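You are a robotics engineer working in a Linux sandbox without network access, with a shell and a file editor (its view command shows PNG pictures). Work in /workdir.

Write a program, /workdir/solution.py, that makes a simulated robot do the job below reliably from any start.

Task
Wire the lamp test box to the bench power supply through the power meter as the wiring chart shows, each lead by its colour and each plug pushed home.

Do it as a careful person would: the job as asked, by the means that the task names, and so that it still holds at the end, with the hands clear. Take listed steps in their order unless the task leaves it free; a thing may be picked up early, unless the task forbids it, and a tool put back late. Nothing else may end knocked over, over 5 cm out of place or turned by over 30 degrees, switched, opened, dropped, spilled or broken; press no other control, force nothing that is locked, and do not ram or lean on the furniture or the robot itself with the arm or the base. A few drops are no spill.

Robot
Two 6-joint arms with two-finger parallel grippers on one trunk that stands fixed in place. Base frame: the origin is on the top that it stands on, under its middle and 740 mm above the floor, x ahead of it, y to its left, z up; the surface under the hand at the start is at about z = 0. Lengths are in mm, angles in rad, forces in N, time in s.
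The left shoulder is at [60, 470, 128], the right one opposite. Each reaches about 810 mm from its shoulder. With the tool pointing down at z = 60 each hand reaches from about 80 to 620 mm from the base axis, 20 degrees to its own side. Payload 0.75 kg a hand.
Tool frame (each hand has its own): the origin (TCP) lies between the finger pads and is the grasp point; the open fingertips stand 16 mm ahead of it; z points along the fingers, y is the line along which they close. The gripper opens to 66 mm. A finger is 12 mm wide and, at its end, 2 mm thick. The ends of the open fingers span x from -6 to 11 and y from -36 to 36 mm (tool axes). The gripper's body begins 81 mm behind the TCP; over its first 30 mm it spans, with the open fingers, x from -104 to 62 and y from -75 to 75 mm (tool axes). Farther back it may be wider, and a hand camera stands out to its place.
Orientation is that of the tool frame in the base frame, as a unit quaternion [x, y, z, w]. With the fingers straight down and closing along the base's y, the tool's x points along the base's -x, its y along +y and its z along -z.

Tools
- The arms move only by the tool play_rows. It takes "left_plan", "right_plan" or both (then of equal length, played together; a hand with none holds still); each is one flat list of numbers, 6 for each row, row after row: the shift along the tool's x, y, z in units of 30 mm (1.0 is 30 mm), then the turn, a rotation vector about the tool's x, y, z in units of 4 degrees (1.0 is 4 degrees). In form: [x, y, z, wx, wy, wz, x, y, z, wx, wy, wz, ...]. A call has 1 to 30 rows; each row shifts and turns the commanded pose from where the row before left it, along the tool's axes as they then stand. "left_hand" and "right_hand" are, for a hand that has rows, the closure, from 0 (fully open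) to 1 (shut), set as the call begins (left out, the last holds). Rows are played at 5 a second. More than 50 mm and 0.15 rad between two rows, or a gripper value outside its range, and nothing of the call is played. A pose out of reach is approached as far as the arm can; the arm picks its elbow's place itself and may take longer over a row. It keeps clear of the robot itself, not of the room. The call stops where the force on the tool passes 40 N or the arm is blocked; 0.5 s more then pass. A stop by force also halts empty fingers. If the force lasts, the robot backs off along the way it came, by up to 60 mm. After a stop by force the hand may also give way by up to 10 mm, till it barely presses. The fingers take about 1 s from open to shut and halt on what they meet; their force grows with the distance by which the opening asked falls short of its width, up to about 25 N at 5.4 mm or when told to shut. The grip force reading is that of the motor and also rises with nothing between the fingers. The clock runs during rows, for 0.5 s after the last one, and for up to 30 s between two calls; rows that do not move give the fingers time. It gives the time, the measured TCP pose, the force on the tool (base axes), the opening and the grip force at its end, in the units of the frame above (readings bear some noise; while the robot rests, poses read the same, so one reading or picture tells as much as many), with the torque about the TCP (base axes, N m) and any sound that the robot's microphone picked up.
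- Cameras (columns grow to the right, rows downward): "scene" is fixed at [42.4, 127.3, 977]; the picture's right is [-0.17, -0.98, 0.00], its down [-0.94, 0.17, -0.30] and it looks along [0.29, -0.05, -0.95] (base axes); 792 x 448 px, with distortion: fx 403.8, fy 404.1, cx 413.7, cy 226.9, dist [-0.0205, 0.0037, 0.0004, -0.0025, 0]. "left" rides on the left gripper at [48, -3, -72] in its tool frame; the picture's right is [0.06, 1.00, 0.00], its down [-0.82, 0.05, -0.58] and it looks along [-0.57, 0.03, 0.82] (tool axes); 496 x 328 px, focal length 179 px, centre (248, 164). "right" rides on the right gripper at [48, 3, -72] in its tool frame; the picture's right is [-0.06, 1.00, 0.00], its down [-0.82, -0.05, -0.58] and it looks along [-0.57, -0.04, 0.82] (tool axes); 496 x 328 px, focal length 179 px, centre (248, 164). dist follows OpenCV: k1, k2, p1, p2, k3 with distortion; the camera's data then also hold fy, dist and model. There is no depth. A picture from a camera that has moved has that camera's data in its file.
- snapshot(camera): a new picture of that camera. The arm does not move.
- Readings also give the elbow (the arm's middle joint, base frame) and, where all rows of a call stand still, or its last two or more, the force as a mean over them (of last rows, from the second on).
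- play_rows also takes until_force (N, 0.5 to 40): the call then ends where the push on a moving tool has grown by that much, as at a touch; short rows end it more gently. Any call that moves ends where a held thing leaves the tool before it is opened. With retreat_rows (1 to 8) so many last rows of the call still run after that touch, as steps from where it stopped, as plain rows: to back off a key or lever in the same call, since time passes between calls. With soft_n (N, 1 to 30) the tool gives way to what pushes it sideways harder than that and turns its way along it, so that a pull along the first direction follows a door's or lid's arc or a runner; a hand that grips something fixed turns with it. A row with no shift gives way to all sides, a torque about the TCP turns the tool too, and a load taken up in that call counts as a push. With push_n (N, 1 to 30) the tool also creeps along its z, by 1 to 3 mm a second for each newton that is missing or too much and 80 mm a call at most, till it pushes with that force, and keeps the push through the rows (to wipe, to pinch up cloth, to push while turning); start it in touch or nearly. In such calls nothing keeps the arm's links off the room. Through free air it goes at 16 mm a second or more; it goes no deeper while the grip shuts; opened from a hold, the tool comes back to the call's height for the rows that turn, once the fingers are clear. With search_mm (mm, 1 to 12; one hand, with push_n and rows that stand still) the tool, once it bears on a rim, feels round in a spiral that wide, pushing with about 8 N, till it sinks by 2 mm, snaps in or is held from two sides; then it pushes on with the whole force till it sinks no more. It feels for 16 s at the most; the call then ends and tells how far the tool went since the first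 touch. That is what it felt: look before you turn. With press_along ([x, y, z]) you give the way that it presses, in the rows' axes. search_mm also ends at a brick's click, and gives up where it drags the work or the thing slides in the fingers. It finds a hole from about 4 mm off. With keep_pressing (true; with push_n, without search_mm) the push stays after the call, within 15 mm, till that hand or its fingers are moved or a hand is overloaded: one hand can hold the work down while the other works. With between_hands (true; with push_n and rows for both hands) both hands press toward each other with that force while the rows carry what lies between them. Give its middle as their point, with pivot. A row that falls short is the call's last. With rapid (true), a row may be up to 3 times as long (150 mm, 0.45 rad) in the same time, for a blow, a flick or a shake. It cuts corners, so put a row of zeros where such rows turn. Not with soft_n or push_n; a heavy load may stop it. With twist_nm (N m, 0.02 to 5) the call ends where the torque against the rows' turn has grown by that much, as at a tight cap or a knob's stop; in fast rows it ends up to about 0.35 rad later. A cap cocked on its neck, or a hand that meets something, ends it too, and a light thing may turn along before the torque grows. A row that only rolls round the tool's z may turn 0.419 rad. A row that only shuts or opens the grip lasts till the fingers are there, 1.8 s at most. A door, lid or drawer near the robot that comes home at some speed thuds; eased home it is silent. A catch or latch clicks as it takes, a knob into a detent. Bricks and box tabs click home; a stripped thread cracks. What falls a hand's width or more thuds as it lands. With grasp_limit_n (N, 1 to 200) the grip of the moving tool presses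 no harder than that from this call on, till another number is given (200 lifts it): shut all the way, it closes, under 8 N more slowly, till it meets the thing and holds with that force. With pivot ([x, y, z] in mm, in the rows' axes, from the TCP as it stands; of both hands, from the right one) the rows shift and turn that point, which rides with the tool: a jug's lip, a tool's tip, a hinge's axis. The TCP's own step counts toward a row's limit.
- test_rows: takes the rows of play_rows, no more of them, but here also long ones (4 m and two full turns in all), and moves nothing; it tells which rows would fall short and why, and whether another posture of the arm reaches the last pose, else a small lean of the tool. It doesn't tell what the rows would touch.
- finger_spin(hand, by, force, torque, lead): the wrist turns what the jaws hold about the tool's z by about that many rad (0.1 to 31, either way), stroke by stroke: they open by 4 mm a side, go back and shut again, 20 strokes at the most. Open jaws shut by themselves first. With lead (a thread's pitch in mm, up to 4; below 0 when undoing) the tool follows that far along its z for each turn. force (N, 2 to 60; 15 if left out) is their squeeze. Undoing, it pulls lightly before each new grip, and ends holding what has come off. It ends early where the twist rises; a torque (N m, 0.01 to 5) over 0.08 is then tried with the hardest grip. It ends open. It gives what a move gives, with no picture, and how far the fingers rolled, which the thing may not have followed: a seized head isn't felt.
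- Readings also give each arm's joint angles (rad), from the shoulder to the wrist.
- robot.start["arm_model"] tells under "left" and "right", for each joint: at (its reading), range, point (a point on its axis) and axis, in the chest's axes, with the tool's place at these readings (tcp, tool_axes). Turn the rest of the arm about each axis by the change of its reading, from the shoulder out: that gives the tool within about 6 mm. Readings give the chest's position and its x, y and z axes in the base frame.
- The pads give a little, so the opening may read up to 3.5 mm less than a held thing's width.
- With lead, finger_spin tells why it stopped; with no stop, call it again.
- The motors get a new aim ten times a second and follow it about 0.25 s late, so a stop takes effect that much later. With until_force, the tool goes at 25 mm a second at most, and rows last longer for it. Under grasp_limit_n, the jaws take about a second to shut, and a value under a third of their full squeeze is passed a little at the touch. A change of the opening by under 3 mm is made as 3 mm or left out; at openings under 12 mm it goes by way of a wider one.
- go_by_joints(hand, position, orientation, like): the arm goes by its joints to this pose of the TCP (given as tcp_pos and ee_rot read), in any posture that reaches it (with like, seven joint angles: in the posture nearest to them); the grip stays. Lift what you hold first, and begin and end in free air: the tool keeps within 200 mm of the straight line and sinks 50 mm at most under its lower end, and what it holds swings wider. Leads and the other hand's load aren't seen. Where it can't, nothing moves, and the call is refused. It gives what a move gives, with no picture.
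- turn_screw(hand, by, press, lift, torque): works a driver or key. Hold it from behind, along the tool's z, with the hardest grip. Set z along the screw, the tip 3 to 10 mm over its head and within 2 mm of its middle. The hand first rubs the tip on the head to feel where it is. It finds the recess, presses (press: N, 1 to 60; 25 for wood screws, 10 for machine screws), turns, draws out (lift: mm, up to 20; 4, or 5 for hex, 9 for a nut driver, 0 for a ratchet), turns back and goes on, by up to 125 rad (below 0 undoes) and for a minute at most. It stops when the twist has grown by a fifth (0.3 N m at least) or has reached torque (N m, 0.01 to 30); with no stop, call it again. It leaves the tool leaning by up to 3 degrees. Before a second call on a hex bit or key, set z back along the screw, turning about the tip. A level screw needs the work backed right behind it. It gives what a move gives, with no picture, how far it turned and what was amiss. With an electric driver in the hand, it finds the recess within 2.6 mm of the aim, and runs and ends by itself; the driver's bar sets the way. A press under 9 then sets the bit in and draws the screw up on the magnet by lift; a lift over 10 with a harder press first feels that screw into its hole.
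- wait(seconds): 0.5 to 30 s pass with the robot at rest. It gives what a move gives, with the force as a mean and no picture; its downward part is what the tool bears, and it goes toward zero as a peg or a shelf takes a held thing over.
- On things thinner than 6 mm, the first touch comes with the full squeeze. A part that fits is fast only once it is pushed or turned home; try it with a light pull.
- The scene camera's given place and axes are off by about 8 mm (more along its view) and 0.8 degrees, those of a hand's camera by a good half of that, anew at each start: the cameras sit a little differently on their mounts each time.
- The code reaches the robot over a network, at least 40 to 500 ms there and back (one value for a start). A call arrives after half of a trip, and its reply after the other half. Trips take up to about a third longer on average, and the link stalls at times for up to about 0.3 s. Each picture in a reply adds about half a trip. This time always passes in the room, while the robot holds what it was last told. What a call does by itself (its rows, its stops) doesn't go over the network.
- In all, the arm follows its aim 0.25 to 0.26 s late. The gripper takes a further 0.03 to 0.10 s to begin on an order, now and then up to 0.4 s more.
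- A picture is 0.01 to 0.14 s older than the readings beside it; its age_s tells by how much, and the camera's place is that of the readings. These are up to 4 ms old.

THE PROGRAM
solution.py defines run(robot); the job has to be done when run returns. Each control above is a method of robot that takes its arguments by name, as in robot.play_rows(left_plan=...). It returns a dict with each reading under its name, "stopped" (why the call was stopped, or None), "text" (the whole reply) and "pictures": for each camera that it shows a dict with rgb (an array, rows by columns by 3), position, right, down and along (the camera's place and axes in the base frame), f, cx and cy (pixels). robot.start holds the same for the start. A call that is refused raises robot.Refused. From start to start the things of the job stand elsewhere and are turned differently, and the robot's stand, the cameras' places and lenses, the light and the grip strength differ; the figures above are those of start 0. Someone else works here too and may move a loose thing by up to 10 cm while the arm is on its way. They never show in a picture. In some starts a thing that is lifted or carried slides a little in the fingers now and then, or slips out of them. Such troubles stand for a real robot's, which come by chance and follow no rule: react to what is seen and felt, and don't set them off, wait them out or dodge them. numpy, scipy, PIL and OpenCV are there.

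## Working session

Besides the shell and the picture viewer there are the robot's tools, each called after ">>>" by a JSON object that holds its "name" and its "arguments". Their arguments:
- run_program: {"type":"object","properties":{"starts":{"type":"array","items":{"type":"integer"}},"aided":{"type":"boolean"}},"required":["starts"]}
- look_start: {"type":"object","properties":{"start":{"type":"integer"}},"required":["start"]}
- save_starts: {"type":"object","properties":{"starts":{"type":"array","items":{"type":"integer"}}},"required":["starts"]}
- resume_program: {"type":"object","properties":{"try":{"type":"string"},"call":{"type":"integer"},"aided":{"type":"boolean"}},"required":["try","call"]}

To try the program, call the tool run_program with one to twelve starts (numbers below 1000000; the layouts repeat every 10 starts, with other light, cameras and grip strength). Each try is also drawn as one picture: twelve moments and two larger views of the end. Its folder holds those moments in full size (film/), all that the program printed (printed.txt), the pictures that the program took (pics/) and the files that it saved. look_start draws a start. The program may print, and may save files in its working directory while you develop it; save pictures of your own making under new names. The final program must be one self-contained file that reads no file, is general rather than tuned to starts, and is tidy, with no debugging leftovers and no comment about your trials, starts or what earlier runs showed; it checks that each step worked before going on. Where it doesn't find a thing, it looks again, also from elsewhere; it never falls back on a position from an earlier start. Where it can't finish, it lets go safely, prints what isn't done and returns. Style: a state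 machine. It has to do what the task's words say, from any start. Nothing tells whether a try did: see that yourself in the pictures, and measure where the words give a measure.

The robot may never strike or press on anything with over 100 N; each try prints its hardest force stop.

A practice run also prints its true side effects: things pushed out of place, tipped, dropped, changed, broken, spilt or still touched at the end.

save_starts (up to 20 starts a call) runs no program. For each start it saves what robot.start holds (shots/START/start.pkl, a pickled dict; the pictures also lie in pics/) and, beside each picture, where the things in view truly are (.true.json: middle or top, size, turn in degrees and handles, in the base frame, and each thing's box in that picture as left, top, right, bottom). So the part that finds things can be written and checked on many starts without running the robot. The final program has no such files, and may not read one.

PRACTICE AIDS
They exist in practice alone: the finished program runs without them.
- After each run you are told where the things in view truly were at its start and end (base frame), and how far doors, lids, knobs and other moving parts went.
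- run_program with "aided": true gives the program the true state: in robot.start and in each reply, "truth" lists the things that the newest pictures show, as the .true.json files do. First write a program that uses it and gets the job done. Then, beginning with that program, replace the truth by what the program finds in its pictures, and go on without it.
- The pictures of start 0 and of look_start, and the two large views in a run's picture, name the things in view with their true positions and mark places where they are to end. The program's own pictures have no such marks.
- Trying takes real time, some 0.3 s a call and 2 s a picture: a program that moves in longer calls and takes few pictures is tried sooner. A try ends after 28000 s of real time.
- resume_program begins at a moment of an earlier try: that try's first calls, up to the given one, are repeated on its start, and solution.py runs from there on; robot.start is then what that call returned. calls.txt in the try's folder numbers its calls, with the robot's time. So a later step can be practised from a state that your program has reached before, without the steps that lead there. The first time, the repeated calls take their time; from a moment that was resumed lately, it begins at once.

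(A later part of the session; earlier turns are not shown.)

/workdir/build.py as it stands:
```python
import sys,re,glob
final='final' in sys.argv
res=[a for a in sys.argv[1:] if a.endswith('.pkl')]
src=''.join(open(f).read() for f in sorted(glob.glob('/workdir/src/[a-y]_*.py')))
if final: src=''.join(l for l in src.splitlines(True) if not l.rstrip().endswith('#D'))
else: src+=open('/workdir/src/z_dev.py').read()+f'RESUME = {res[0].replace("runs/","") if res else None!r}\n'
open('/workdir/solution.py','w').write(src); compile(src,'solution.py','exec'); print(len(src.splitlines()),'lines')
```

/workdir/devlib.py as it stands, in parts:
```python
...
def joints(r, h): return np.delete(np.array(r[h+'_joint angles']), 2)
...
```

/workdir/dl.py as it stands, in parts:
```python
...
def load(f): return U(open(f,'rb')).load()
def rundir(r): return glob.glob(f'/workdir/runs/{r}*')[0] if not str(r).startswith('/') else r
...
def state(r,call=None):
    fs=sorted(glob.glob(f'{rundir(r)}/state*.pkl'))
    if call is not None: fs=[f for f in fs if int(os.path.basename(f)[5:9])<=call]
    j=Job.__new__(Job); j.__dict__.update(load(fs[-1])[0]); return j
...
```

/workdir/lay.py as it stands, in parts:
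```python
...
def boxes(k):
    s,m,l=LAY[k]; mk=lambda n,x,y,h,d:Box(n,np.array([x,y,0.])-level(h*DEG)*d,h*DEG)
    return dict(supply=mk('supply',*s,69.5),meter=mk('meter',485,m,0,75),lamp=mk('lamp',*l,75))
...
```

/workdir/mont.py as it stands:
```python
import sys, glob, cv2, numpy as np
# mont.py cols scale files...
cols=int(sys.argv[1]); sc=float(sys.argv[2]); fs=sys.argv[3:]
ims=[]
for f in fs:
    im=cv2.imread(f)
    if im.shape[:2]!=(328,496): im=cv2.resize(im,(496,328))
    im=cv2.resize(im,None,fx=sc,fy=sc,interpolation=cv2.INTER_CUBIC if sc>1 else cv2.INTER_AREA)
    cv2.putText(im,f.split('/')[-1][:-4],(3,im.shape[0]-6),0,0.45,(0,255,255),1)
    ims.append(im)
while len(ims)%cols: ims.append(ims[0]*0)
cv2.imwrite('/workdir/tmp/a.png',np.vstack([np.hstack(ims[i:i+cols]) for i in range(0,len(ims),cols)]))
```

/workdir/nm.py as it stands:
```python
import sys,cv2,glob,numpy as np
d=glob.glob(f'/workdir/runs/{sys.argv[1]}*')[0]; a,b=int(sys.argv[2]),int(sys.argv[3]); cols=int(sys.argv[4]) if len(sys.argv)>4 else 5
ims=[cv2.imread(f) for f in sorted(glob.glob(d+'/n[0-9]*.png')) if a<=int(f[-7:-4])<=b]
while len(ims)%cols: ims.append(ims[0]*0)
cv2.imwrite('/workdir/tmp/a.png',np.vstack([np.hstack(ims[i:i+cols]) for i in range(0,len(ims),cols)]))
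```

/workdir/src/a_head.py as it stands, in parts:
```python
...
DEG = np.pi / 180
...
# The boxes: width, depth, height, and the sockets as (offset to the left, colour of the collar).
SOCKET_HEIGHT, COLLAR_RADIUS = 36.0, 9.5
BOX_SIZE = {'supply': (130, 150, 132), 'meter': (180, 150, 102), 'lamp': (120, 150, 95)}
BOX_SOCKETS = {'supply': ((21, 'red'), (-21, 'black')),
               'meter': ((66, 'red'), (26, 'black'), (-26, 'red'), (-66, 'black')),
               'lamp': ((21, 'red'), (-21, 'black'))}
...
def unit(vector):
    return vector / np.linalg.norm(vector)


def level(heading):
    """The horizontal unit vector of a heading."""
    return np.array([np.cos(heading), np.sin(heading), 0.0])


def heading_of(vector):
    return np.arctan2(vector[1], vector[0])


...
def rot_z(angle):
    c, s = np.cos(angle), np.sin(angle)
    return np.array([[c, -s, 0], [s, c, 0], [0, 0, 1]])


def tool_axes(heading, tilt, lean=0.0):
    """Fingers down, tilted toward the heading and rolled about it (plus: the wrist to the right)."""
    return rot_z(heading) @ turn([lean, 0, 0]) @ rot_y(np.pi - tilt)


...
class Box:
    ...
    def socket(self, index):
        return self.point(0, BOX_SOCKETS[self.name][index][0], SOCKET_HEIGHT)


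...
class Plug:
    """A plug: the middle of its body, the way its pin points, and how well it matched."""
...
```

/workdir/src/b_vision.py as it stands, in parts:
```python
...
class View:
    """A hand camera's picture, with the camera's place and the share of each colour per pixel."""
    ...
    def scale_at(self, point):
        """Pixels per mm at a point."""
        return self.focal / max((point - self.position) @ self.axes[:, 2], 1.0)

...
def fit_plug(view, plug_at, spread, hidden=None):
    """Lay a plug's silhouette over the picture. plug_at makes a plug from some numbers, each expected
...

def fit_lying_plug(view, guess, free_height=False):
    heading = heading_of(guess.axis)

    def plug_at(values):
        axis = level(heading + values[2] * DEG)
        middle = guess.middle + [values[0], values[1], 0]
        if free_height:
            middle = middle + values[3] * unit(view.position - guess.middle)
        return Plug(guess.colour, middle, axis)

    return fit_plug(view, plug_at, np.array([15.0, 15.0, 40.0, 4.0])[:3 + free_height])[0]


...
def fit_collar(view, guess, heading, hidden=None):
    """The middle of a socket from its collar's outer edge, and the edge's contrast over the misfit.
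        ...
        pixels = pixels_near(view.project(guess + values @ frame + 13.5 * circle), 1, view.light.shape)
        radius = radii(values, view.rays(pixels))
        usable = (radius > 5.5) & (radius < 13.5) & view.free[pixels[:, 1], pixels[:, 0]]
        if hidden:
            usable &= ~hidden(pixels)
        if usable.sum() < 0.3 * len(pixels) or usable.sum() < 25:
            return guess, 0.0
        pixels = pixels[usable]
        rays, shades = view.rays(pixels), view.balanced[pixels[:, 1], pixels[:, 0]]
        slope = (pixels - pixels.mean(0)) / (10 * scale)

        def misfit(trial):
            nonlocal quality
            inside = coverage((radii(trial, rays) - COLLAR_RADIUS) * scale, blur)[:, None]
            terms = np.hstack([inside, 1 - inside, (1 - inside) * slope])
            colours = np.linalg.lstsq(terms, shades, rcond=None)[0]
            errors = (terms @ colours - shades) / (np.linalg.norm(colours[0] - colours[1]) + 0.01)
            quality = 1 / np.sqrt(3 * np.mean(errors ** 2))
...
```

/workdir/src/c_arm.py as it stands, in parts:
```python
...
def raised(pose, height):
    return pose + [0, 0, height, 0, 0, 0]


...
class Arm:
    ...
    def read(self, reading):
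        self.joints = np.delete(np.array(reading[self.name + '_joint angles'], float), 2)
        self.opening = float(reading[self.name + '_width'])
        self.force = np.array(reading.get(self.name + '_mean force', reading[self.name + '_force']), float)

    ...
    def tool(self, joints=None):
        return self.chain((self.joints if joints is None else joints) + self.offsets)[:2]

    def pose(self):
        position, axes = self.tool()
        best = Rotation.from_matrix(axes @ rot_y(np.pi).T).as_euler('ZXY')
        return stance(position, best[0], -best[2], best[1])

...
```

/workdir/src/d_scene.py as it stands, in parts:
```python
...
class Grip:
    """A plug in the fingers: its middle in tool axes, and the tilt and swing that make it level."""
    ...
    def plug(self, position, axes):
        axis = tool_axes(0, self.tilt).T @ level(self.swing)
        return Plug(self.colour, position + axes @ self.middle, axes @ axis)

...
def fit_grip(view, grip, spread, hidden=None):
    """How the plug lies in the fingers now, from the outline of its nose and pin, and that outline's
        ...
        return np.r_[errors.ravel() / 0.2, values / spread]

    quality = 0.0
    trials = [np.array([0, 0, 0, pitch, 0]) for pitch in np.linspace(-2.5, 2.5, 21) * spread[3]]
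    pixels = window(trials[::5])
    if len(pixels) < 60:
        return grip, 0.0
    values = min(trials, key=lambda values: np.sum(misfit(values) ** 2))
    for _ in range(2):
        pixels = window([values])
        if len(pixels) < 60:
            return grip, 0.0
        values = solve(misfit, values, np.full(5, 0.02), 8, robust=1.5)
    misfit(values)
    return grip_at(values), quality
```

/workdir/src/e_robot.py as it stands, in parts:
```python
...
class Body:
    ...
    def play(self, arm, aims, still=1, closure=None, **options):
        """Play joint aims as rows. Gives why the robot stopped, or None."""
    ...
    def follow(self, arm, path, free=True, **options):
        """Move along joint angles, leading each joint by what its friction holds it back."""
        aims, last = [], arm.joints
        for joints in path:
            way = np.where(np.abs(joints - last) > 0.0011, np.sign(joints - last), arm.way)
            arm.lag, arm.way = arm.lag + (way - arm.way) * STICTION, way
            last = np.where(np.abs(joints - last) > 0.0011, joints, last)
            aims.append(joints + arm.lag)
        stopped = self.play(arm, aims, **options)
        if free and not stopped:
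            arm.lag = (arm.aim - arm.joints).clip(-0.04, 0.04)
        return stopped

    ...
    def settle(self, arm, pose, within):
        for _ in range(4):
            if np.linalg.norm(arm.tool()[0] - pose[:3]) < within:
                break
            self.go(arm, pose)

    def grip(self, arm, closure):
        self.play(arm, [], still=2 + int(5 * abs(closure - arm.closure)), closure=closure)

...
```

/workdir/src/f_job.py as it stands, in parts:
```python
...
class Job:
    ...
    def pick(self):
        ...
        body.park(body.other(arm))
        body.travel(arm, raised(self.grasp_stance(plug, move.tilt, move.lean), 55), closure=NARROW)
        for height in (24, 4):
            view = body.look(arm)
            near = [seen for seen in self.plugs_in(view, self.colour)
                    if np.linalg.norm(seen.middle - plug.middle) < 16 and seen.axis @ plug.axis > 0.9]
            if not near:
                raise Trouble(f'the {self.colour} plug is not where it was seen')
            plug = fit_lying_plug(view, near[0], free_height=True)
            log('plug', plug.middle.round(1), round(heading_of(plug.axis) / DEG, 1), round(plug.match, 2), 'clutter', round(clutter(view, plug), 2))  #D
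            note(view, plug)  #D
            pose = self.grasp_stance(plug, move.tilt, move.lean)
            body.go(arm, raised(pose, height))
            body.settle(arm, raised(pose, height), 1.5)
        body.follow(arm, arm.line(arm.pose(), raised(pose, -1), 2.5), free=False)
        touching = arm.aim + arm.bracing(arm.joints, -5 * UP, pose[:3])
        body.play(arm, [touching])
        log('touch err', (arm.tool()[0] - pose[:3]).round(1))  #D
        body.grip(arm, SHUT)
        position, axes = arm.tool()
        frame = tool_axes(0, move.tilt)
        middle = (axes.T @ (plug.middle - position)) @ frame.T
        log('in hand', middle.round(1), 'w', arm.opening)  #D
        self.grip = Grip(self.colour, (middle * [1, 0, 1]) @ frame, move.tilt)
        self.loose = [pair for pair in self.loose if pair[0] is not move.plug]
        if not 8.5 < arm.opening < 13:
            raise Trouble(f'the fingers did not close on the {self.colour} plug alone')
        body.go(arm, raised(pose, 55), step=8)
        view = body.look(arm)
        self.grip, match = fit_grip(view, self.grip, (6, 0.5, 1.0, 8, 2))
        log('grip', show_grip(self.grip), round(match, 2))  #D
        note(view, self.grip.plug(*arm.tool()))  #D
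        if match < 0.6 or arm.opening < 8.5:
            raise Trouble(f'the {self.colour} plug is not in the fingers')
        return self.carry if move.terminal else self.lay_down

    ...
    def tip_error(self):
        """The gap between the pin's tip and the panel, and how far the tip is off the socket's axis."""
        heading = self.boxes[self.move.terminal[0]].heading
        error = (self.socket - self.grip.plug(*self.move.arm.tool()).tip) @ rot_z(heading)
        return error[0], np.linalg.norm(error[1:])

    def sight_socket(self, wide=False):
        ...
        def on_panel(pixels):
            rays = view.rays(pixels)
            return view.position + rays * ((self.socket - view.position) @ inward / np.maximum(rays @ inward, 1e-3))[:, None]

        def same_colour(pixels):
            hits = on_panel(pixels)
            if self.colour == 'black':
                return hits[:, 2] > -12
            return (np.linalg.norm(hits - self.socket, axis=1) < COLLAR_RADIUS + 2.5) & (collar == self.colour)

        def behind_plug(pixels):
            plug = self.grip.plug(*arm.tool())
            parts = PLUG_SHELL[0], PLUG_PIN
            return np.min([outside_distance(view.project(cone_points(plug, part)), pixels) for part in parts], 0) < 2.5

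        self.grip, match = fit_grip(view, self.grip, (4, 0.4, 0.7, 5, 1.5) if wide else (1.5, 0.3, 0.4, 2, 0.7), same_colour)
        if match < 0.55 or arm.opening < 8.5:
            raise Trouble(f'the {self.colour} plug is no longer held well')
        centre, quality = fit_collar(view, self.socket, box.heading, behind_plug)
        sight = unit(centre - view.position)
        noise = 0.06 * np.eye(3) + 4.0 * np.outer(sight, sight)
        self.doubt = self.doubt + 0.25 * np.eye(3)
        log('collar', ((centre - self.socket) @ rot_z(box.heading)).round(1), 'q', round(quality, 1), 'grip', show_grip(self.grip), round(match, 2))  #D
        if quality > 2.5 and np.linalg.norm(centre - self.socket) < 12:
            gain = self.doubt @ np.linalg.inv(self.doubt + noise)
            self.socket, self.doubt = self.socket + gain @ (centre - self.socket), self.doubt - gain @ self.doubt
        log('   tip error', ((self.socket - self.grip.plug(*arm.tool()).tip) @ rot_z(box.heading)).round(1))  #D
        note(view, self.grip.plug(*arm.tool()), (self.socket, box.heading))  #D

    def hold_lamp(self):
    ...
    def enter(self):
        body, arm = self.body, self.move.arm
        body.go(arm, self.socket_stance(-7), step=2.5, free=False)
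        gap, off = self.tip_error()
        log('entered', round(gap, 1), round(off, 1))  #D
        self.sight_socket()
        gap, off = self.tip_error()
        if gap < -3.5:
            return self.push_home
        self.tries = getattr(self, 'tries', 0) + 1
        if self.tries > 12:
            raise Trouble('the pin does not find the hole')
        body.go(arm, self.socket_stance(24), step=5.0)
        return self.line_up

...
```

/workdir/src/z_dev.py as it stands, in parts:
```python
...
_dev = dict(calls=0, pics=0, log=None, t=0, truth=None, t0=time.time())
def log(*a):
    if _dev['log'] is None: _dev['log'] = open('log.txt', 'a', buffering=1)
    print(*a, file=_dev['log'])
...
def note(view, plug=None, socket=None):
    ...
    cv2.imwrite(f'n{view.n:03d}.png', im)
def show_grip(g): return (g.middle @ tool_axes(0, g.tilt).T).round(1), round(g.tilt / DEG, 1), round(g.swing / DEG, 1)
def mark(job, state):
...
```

View /workdir/tmp/a.png

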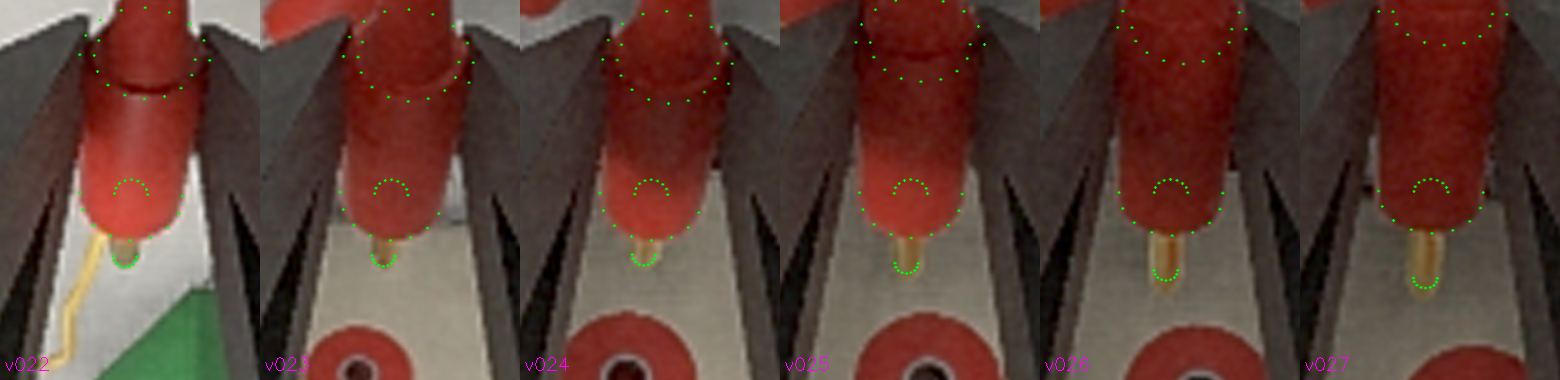

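```bash
cd /workdir && sed -n 1,60p t4.py | cut -c1-200; cat > t10.py <<'E'
from dl import *
j=state('013'); arms={'left':j.body.left,'right':j.body.right}
import collections
R=collections.defaultdict(list)
for n in range(1,21):
    d=load(f"{rundir('013')}/v{n:03d}.pkl"); v=View(d['picture'],arms[d['arm'].name],d['joints'],d['opening'])
    for b in j.boxes.values():
        for i,(_,c) in enumerate(BOX_SOCKETS[b.name]):
            s=b.socket(i)
            if v.scale_at(s)>0.8:
                ce,q=fit_collar(v,s,b.heading)
                if q>4: R[b.name,c].append((round(9.5*np.linalg.norm(s-v.position)/np.linalg.norm(ce-v.position),2),round(v.scale_at(s),1)))
for k,x in R.items(): print(k,np.median([a for a,_ in x]),sorted(x,key=lambda a:a[1]))
E
python t10.py
```

```text
from t1 import *
import t1
CAL=dict(zip([(s,h) for s in (1,3,4,6,9,12) for h in ('left','right')],np.array([[0.1,0,0.2,0.3,-0.7,-0.2,-0.2,0,0.7],[0.5,0.9,-1.2,-2.8,2.1,2,-0.1,-0.2,-0.5],[1.2,-0.6,0.8,-0.6,-2.7,2.1,0.5,-0.1,1.4]
def cviews(s,h):
    arm,V=views(s,h); arm.dq=CAL[s,h][:6]*DEG; MA=arm.mount_axes@turn(CAL[s,h][6:]*DEG)
    def camera(q): p,R,_=dl.fk(h,q+arm.dq); return p+R@arm.mount,R@MA
    arm.camera=camera
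    for v in V: v.place()
    return V
def show(v):
    S={k:np.nan_to_num(x) for k,x in v.share.items()}
    im=np.dstack([S['blue']+S['black'],S['yellow']+S['black'],S['red']+S['yellow']+S['black']]); im[~v.free]=.2
    return np.vstack([v.rgb[:200,:,::-1],im[:200].clip(0,1)*255]).astype(np.uint8)
if __name__=='__main__':
    ims=[show(cviews(s,h)[k]) for s,h,k in ((1,'left',2),(3,'left',5),(4,'left',10),(6,'left',1),(6,'right',3),(9,'right',4),(12,'right',-1),(6,'left',12))]
    cv2.imwrite('tmp/a.png',np.vstack([np.hstack(ims[:4]),np.hstack(ims[4:])]))
('meter', 'black') 8.95 [(8.87, 0.8), (8.88, 0.9), (29.19, 0.9), (8.92, 0.9), (8.96, 0.9), (8.94, 0.9), (8.87, 0.9), (8.98, 0.9), (8.98, 0.9), (8.96, 0.9), (8.91, 0.9), (8.91, 1.0), (9.03, 1.0), (8.99, 1.2)]
('meter', 'red') 8.95 [(8.87, 0.8), (8.96, 0.8), (8.98, 0.9), (8.95, 0.9), (8.93, 0.9), (8.99, 0.9), (8.97, 0.9), (8.95, 0.9), (8.92, 0.9), (8.94, 1.0), (9.0, 1.1)]
('lamp', 'red') 9.18 [(9.13, 0.8), (9.38, 0.8), (9.24, 0.9), (9.18, 0.9), (9.18, 1.0), (9.14, 1.0), (9.11, 1.0), (9.12, 1.1), (9.18, 1.1)]
('lamp', 'black') 8.969999999999999 [(9.05, 0.8), (8.95, 0.9), (8.94, 0.9), (8.89, 0.9), (9.05, 0.9), (8.95, 1.0), (8.99, 1.0), (9.07, 1.1)]
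('supply', 'red') 9.25 [(9.06, 0.9), (9.28, 0.9), (9.25, 0.9), (9.1, 1.0), (9.35, 1.0)]
('supply', 'black') 9.1 [(8.99, 0.9), (9.01, 0.9), (9.15, 0.9), (9.1, 0.9), (9.17, 1.0)]
```

```bash
cd /workdir && sed -i 's/SOCKET_HEIGHT, COLLAR_RADIUS = 36.0, 9.5/SOCKET_HEIGHT, COLLAR_RADIUS = 36.0, 9.0/' src/a_head.py && cat > t10.py <<'E'
from dl import *
j=state('013'); arms={'left':j.body.left,'right':j.body.right}
import collections
V=[]
for n in range(1,21):
    d=load(f"{rundir('013')}/v{n:03d}.pkl"); V.append(View(d['picture'],arms[d['arm'].name],d['joints'],d['opening'])); V[-1].b0=V[-1].balanced
for g in (0.7,1,1.5,2.2):
  R=collections.defaultdict(list)
  for v in V:
    v.balanced=v.b0**g
    for b in j.boxes.values():
        for i,(_,c) in enumerate(BOX_SOCKETS[b.name]):
            s=b.socket(i)
            if v.scale_at(s)>0.8:
                ce,q=fit_collar(v,s,b.heading)
                if q>4: R[b.name,c].append(9*np.linalg.norm(s-v.position)/np.linalg.norm(ce-v.position))
  print(g,{k:round(np.median(x),2) for k,x in R.items()})
E
python t10.py
```

```text
0.7 {('meter', 'black'): 8.84, ('meter', 'red'): 8.85, ('lamp', 'red'): 9.15, ('lamp', 'black'): 8.88, ('supply', 'red'): 9.15, ('supply', 'black'): 9.02}
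1 {('meter', 'black'): 8.88, ('meter', 'red'): 8.89, ('lamp', 'red'): 9.13, ('lamp', 'black'): 8.92, ('supply', 'red'): 9.21, ('supply', 'black'): 9.04}
1.5 {('meter', 'black'): 8.93, ('meter', 'red'): 8.96, ('lamp', 'red'): 9.07, ('lamp', 'black'): 8.98, ('supply', 'black'): 9.09, ('supply', 'red'): 9.21}
2.2 {('meter', 'black'): 9.0, ('meter', 'red'): 9.04, ('lamp', 'red'): 8.85, ('lamp', 'black'): 9.07, ('supply', 'black'): 9.14}
```

```bash
cd /workdir && python - <<'E'
p='src/b_vision.py'; s=open(p).read()
s=s.replace("view.balanced[pixels[:, 1], pixels[:, 0]]\n        slope","view.balanced[pixels[:, 1], pixels[:, 0]] ** 1.5\n        slope")
s=s.replace("""def fit_lying_plug(view, guess, free_height=False):
    heading = heading_of(guess.axis)

    def plug_at(values):
        axis = level(heading + values[2] * DEG)
        middle = guess.middle + [values[0], values[1], 0]
        if free_height:
            middle = middle + values[3] * unit(view.position - guess.middle)
        return Plug(guess.colour, middle, axis)

    return fit_plug(view, plug_at, np.array([15.0, 15.0, 40.0, 4.0])[:3 + free_height])[0]
""","""def fit_lying_plug(view, guess):
    def plug_at(values):
        return Plug(guess.colour, guess.middle + [values[0], values[1], 0], rot_z(values[2] * DEG) @ guess.axis)

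    return fit_plug(view, plug_at, np.array([15.0, 15.0, 40.0]))[0]
""")
open(p,'w').write(s)
p='src/e_robot.py'; s=open(p).read()
s=s.replace("for _ in range(4):\n            if np.linalg.norm(arm.tool()","for _ in range(2):\n            if np.linalg.norm(arm.tool()")
s=s.replace("""        stopped = self.play(arm, aims, **options)
        if free""","""        before = arm.joints  #D
        stopped = self.play(arm, aims, **options)
        log('           moved', ((path[-1] - before) * 1000).round().astype(int), 'miss', ((arm.joints - path[-1]) * 1000).round().astype(int), (arm.tool()[0] - arm.tool(path[-1])[0]).round(1), 'q', arm.joints.round(2))  #D
        if free""")
open(p,'w').write(s)
p='src/f_job.py'; s=open(p).read()
s=s.replace("plug = fit_lying_plug(view, near[0], free_height=True)","plug = near[0]")
s=s.replace("body.settle(arm, raised(pose, height), 1.5)","body.settle(arm, raised(pose, height), 3.0 if height < 10 else 6.0)")
s=s.replace("raised(pose, -1), 2.5)","raised(pose, -2.5), 2.5)")
s=s.replace("self.grip = Grip(self.colour, (middle * [1, 0, 1]) @ frame, move.tilt)","middle = [middle[0], 0, (middle[2] + (plug.middle - pose[:3]) @ tool_axes(*pose[3:]) @ frame[2]) / 2]\n        self.grip = Grip(self.colour, middle @ frame, move.tilt)")
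s=s.replace("fit_grip(view, self.grip, (6, 0.5, 1.0, 8, 2))","fit_grip(view, self.grip, np.array([1.5, 0.5, 0.6, 3, 1.5]))")
s=s.replace("if match < 0.6 or arm.opening < 8.5:","if arm.opening < 8.5:")
a=s.index("        def same_colour"); b=s.index("        def behind_plug")
s=s[:a]+'''        def on_collar(pixels):
            return np.linalg.norm(on_panel(pixels) - self.socket, axis=1) < COLLAR_RADIUS + 1.5

'''+s[b:]
s=s.replace("""        self.grip, match = fit_grip(view, self.grip, (4, 0.4, 0.7, 5, 1.5) if wide else (1.5, 0.3, 0.4, 2, 0.7), same_colour)
        if match < 0.55 or arm.opening < 8.5:""","""        match = 0.0
        if self.tip_error()[0] > 18:
            self.grip, match = fit_grip(view, self.grip, np.array([1.0, 0.3, 0.3, 4, 1.0]), on_collar)
        if arm.opening < 8.5:""")
s=s.replace("if self.tries > 12:","if self.tries > 2:")
s=s.replace("        note(view, self.grip.plug(*arm.tool()), (self.socket, box.heading))  #D","        note(view, self.grip.plug(*arm.tool()), (self.socket, box.heading))  #D\n        truth_gap(self)  #D")
open(p,'w').write(s)
p='src/z_dev.py'; s=open(p).read()
s=s.replace("def show_grip","""def truth_gap(job):
    T = _dev['truth'] or []; arm = job.move.arm; p = job.grip.plug(*arm.tool())
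    c = [t for t in T if t['name'] == job.colour + ' banana plug']
    if c:
        t = min(c, key=lambda t: np.linalg.norm(t['centre'] - p.middle))
        log('   true plug', t['centre'], t['tilt'] - 90, 'mine', (p.middle + 2.5 * p.axis).round(1), round(np.arcsin(p.axis[2]) / DEG, 1), 'socket', job.socket.round(1))
def show_grip""")
open(p,'w').write(s)
E
python build.py runs/013_start0/state0034_read_chart.pkl
```

```text
1477 lines
```

>>> {"name": "resume_program", "arguments": {"try": "013_start0", "call": 34, "aided": true}}

```text
start 0: the program ran to its end; ended at 124 s after 47 calls; force stops 4, the hardest at 42 N; side effects: none; picture: runs/016_start0/film.png
truly, at the start (base frame, mm): red test lead middle [312.0, 253.0, 3.0]; red banana plug middle [315.0, 150.0, 6.0], turned 12.0 degrees; red banana plug middle [354.0, 159.0, 6.0], turned -165.0 degrees; black test lead middle [213.0, 285.0, 3.0]; black banana plug middle [201.0, 183.0, 6.0], turned -9.0 degrees; black banana plug middle [240.0, 186.0, 6.0], turned 2.0 degrees; yellow test lead middle [326.0, -42.0, 3.0]; yellow banana plug middle [297.0, 57.0, 6.0], turned 2.0 degrees; yellow banana plug middle [337.0, 60.0, 6.0], turned 4.0 degrees; blue test lead middle [194.0, -83.0, 3.0]; blue banana plug middle [189.0, 20.0, 6.0], turned 177.0 degrees; blue banana plug middle [229.0, 14.0, 6.0], turned 179.0 degrees; lamp test box middle [446.0, -70.0, 48.0], turned -93.0 degrees; bench power supply middle [479.0, 270.0, 66.0], turned -90.0 degrees; power meter middle [485.0, 100.0, 51.0], turned -90.0 degrees
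truly, at the end (base frame, mm): red test lead middle [298.0, 181.0, 15.0]; red banana plug middle [400.0, 165.0, 36.0], turned 85.0 degrees; red banana plug middle [385.0, 152.0, 6.0], turned -123.0 degrees; black test lead middle [213.0, 285.0, 3.0]; black banana plug middle [201.0, 183.0, 6.0], turned -10.0 degrees; black banana plug middle [241.0, 186.0, 6.0], turned -176.0 degrees; yellow test lead middle [326.0, -42.0, 3.0]; yellow banana plug middle [297.0, 57.0, 6.0], turned 2.0 degrees; yellow banana plug middle [337.0, 60.0, 6.0], turned 4.0 degrees; blue test lead middle [194.0, -83.0, 3.0]; blue banana plug middle [189.0, 20.0, 6.0], turned 177.0 degrees; blue banana plug middle [229.0, 14.0, 6.0], turned 179.0 degrees; power meter middle [485.0, 100.0, 51.0], turned -90.0 degrees; bench power supply middle [479.0, 270.0, 66.0], turned -90.0 degrees; blue workshop t-shirt middle [328.0, -492.0, 44.0], its own corners (two of the hem, then the upper outer ends) [[422.0, -484.0, 4.0], [318.0, -512.0, 2.0], [409.0, -364.0, 12.0], [397.0, -552.0, 1.0]], the middle of its top edge [218.0, -460.0, 4.0], 12% lying open; lamp test box middle [446.0, -70.0, 48.0], turned -93.0 degrees
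pick: the red plug is not in the fingers
not done: [('supply', 0), ('supply', 1), ('meter', 1), ('meter', 2), ('meter', 3), ('lamp', 0), ('lamp', 1)]
```

```bash
cd /workdir && cut -c1-190 runs/016_start0/log.txt | tail -n +22; python nm.py 016 20 40
```

```text
plug [311.2 153.6   6. ] -76.8 1.05 clutter 0.0
      . 43 l [311.6 160.7  43. ] lead [  4   9  10  17  -5 -11] F [ 1.  -1.7  3.4] w 25.4
           moved [   1   58   62   74 -119  -83] miss [-5 -5  5  4 -9 -6] [1.8 1.2 0.9] q [ 0.78  0.13  2.14  0.43  0.53 -0.84]
      * 44 v021 left
plug [311.9 153.4   6. ] -76.6 1.04 clutter 0.0
      . 45 l [309.7 159.1  20.7] lead [ 8  6  8 17 -2 -9] F [ 2.  -1.2  2.4] w 25.4
           moved [  5  53  13  45 -53 -47] miss [ 2  3  2  0 -3 -2] [-0.8 -0.1 -1.4] q [ 0.78  0.18  2.16  0.48  0.48 -0.88]
      . 46 l [309.6 157.9  18.1] lead [-1 11 10 15 -8 -9] F [-1.3  2.3 10.2] w 25.4
           moved [ -2  13   4  20 -16 -20] miss [ 2 -5 -2  1  6 -1] [-0.9 -1.3  2.4] q [ 0.78  0.19  2.16  0.5   0.47 -0.91]
      . 47 l [309.6 158.4  17.7] lead [ 0 19 14 11 -4 -9] F [-1.3  0.3 10.5] w 25.0
touch err [-0.9 -0.8 -0.5]
      . 48 l [311.4 158.9  18.2] lead [ 4 19 16 11 -4 -9] F [-0.92  1.06 10.38] w 10.5
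in hand [  5.4  -0.9 -12.3] w 10.5
      . 49 l [308.1 159.2  69.1] lead [  6 -16  -9   5   0   5] F [ 0.9  0.9 -4.7] w 10.5
           moved [   3 -123  -64 -133  174  153] miss [ 1  8  3  9  1 -8] [-2.4  0.  -4. ] q [ 0.78  0.08  2.1   0.38  0.64 -0.76]
      * 50 v022 left
grip (array([  5.9,   0. , -11.5]), 24.1, 0.2) 7.66
== carry call 50 t 76.1 real 19
lean 0
      . 51 l [340.5 165.6  51.4] lead [ 6  5  9  3 -5  5] F [ 0.42 -0.2   2.29] w 10.5
           moved [ 204  136 -101 -889  108 2143] miss [ 0 -7 -4  1  2 -1] [ 0.7 -1.2  3.9] q [ 0.99  0.2   1.99 -0.51  0.75  1.38]
      * 52 v023 left
wide 0.98 [-0. -3.  0.]
collar [-0.5  0.7  0.5] q 6.0 grip (array([  6. ,   0.1, -11.5]), 24.9, -0.8) 9.05
   tip error [31.  -0.7 -3.2]
   true plug [352.0, 166.0, 39.0] 0 mine [348.9 165.5  39.9] -0.5 socket [406.8 163.9  36.4]
== line_up call 52 t 81.2 real 25
      . 53 l [350.4 163.9  47.4] lead [-4  4 -5  7 -6 -1] F [-3.6  5.6  0.2] w 10.5
           moved [-15  32 -30 -16   4  11] miss [ 4  1  0 -3  3  6] [-1.  -0.2 -0.5] q [ 0.98  0.24  1.96 -0.53  0.76  1.4 ]
      * 54 v024 left
collar [0.4 0.3 0.1] q 6.3 grip (array([  6.3,   0.2, -11.4]), 25.6, -0.8) 10.1
   tip error [21.   0.3  0.9]
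   true plug [362.0, 164.0, 35.0] 1 mine [359.1 164.2  36. ] -0.6 socket [407.  164.1  36.6]
      . 55 l [359.8 165.1  47.4] lead [ -1   3  -5  -2 -12  -2] F [-4.3  6.   0. ] w 10.5
           moved [-19  11 -14 -10 -10 -11] miss [-2  0 -1  8  3 -5] [-0.3  0.9 -0.5] q [ 0.96  0.25  1.95 -0.53  0.75  1.38]
      * 56 v025 left
collar [-0.4  0.4 -0.4] q 5.4 grip (array([  6.3,   0.2, -11.4]), 25.6, -0.8) 0.0
   tip error [11.1 -0.7  0.4]
   true plug [372.0, 165.0, 36.0] 1 mine [368.6 165.4  36. ] -0.4 socket [406.7 164.5  36.2]
      . 57 l [365.1 163.2  48.1] lead [-2  3 -3 -3 -9  4] F [-5.   5.9 -0.2] w 10.5
           moved [-8  7 -9 -5 -6 -8] miss [ 0  0 -2  1 -3 -6] [ 0.2 -1.3  0.5] q [ 0.95  0.26  1.94 -0.54  0.74  1.37]
      * 58 v026 left
collar [-1.9 -0.8  0.6] q 4.6 grip (array([  6.3,   0.2, -11.4]), 25.6, -0.8) 0.0
   tip error [ 5.1  1.  -0.5]
   true plug [377.0, 163.0, 37.0] 1 mine [374.  163.3  36.7] 0.1 socket [406.1 163.9  36.2]
      . 59 l [367.3 165.3  46.8] lead [ 0  3 -6 -1 -6  3] F [-4.8  6.3  1.2] w 10.5
           moved [-5  5 -6  1  4  0] miss [-1  0  3 -2  0  0] [ 0.   1.4 -0.8] q [ 0.94  0.26  1.93 -0.54  0.74  1.37]
      * 60 v027 left
collar [-0.6  0.9  0.3] q 5.2 grip (array([  6.3,   0.2, -11.4]), 25.6, -0.8) 0.0
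   tip error [ 2.8 -0.7  0.9]
   true plug [379.0, 165.0, 35.0] 1 mine [376.1 165.6  35.4] -0.0 socket [405.9 164.7  36.3]
== enter call 60 t 89.4 real 34
      . 61 l [375.  163.5  47.4] lead [ -6   3  -6   1 -12   0] F [-4.8  3.9  2.9] w 10.5
           moved [-21  14 -25  10  -2 -29] miss [6 0 0 2 3 3] [-2.1 -1.1 -0.3] q [ 0.93  0.27  1.91 -0.53  0.74  1.34]
entered -4.8 1.2
      * 62 v028 left
collar [0. 0. 0.] q 0.0 grip (array([  6.3,   0.2, -11.4]), 25.6, -0.8) 0.0
   tip error [-4.8  1.1  0.4]
   true plug [387.0, 164.0, 35.0] 1 mine [383.8 163.7  36. ] -0.1 socket [405.9 164.7  36.3]
== push_home call 62 t 91.8 real 38
      . 63 l [389.2 164.8  48.4] lead [ -5   4  -7  -1 -10   0] F [-7.3  7.4  1.3] w 10.5 heard: snap
pushed 22 [-19.1   0.9] ['heard: snap']
== release call 63 t 96.4 real 42
      . 64 l [389.2 164.8  48.4] lead [ 0  3 -6  2 -9  3] F [-7.2  6.5  2.9] w 10.5
      . 65 l [390.2 164.   48.4] lead [ 0  1 -4  6 -6  3] F [-4.38  5.06  1.3 ] w 19.5
      . 66 l [372.5 163.3  82.7] lead [  4 -17  -3   1  -8  -2] F [ 0.7 -0.5 -3.9] w 19.5
           moved [ 36 -92  -2  37  97 -26] miss [ 1  6 -3  2  2  5] [-0.2 -0.6 -1.8] q [ 0.93  0.21  1.87 -0.48  0.84  1.29]
      * 67 v029 left
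== next_lead call 67 t 101.2 real 46
== find_plugs call 67 t 101.2 real 46
      . 68 l [350.7 162.7 150.6] lead [-3  2 -8  6  1 -4] F [-5.63  5.25 -1.78] w 65.9
           moved [-123   28 -350  487  533 -423] miss [ 2 -5  5 -6 -9  2] [ 0.7 -0.1  0.6] q [ 0.81  0.23  1.52 -0.    1.36  0.87]
      * 69 v030 left
found red [(array([379., 156.,   6.]), -32, 0.85, 0.24)]
== choose_move call 69 t 104.0 real 48
move red left ('supply', 0) [379. 156.   6.] tilt 24 lean 16 cost 9.2
== pick call 69 t 104.0 real 48
      . 70 l [373.5 157.2  75. ] lead [  5 -16  14   2 -15   0] F [ 4.77 -5.73 -1.41] w 25.4
           moved [ 149   -6  369 -568 -573 -117] miss [-2  4 -8  1 13  2] [1.2 1.  0.4] q [ 0.96  0.23  1.88 -0.57  0.8   0.75]
      * 71 v031 left
plug [377.8 155.9   6. ] -33.0 0.91 clutter 0.01
      . 72 l [371.5 156.   49.4] lead [  6  13  11   5 -13   4] F [-1.2  0.5  8.5] w 25.7
           moved [  4  50  51 -58 -96  70] miss [ -1 -15   3  -3  -2  -4] [0.9 0.  5.8] q [ 0.96  0.26  1.94 -0.63  0.71  0.82]
      * 73 v032 left
plug [378.3 155.4   6. ] -33.1 0.94 clutter 0.03
      . 74 l [370.9 154.3  48.4] lead [ -6  67  16  10 -55  -6] F [-2.6  2.4  5.2] w 26.1 stopped in row 4 (left hand): the force on the tool passed its limit at 42 N (the readings are from 
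           moved [  1  58  12 -39 -46  57] miss [ 12 -54  -5  -5  42  10] [-0.3 -1.1 24.8] q [ 0.98  0.27  1.95 -0.67  0.7   0.89]
      . 75 l [370.9 154.4  47.6] lead [-15  59  12   7 -43  -6] F [-1.9  1.3  5.2] w 26.1 stopped in row 4 (left hand): the force on the tool passed its limit at 41 N (the readings are from 
           moved [-12  54   5   5 -42 -10] miss [ 12 -52  -5  -6  42   3] [-0.3 -1.  24. ] q [ 0.98  0.27  1.95 -0.68  0.7   0.88]
      . 76 l [370.6 154.5  47.3] lead [-16  59  10  11 -42  -9] F [-1.8  1.9  5.1] w 26.1 stopped in row 4 (left hand): the force on the tool passed its limit at 41 N (the readings are from 
           moved [-12  52   5   6 -42  -3] miss [ 13 -52  -3 -10  41   6] [-0.6 -0.9 23.7] q [ 0.98  0.27  1.95 -0.68  0.7   0.88]
      . 77 l [370.5 154.2  47.5] lead [-18  75  10   5 -51   0] F [-1.9  2.1  6.1] w 26.1 stopped in row 12 (left hand): the force on the tool passed its limit at 40 N (the readings are from
           moved [-13  66   8  -6 -56  13] miss [ 15 -68  -3  -6  50   3] [-0.7 -1.2 30.4] q [ 0.98  0.27  1.95 -0.69  0.7   0.9 ]
      . 78 l [370.7 154.7  47.6] lead [ 0  8  6  8 -2 -3] F [-1.8  1.9  6.9] w 26.1
touch err [-0.5 -0.7 28. ]
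      . 79 l [374.9 159.5  49.9] lead [12 13  6 11 -9 -5] F [-2.89  5.08 11.65] w 9.8
in hand [  3.2 -14.4 -41.7] w 9.8
      . 80 l [370.7 158.2  55. ] lead [ -8 -38 -44  67  50 -90] F [ 0.3 -0.7 -0.4] w 0.0 stopped in row 3 (left hand): the held thing left the tool; the commanded pose is now the measured on
           moved [  -3  -40  -56  127   81 -162] miss [  5  31  37 -66 -48  87] [ -0.5   2.8 -19.7] q [ 0.97  0.26  1.93 -0.64  0.74  0.83]
      * 81 v033 left
grip (array([  3.6,  -0.1, -28.3]), 24.9, 0.2) 0.81
TROUBLE pick the red plug is not in the fingers
```

View /workdir/tmp/a.png

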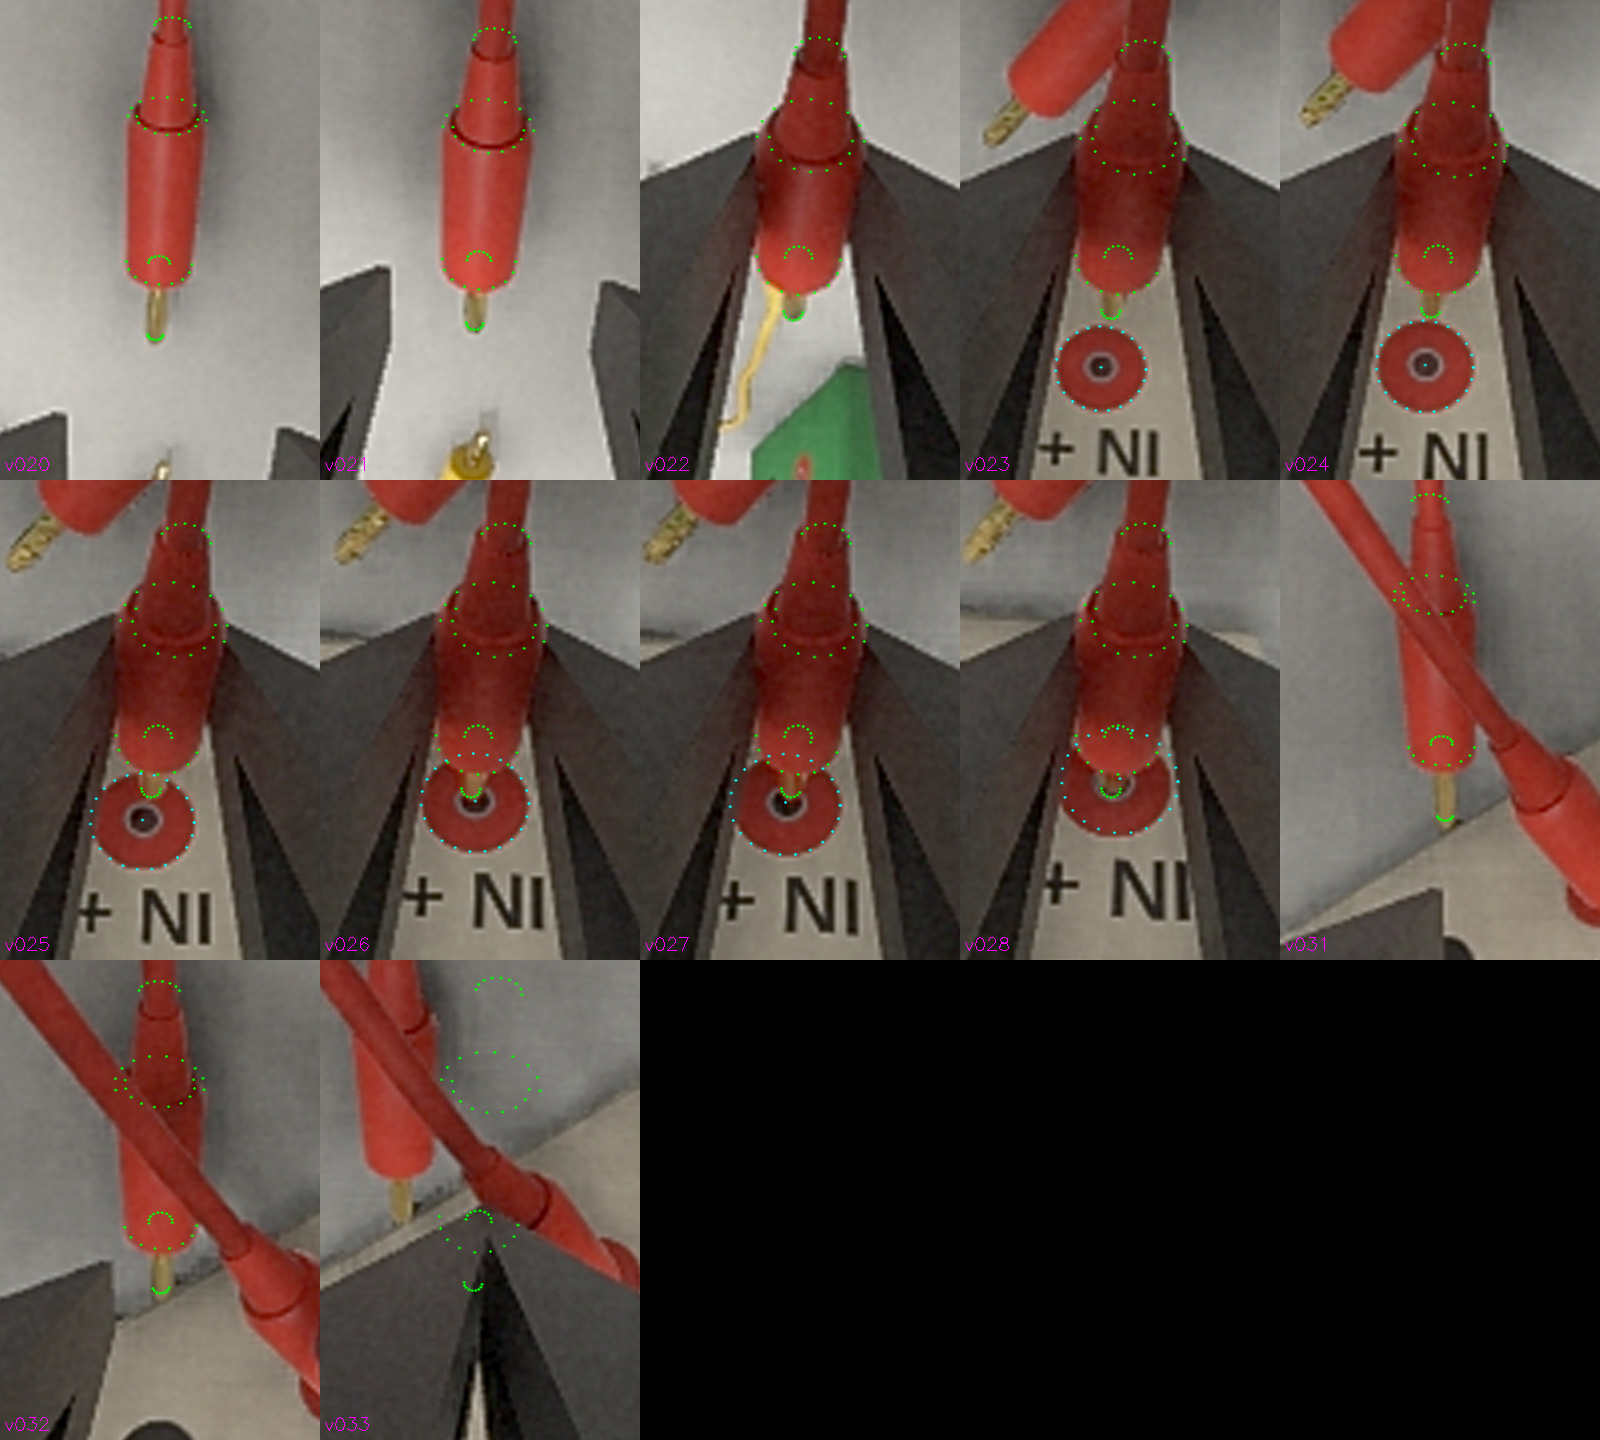

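```bash
cd /workdir && ls runs/016_start0/film | tr '\n' ' '; python mont.py 2 1.3 runs/016_start0/v019.png runs/016_start0/v023.png runs/016_start0/v029.png runs/016_start0/v030.png
```

```text
00_50s.png 01_56s.png 02_63s.png 03_69s.png 04_76s.png 05_81s.png 06_96s.png 07_102s.png 08_107s.png 09_114s.png 10_120s.png 11_124s.png 
```

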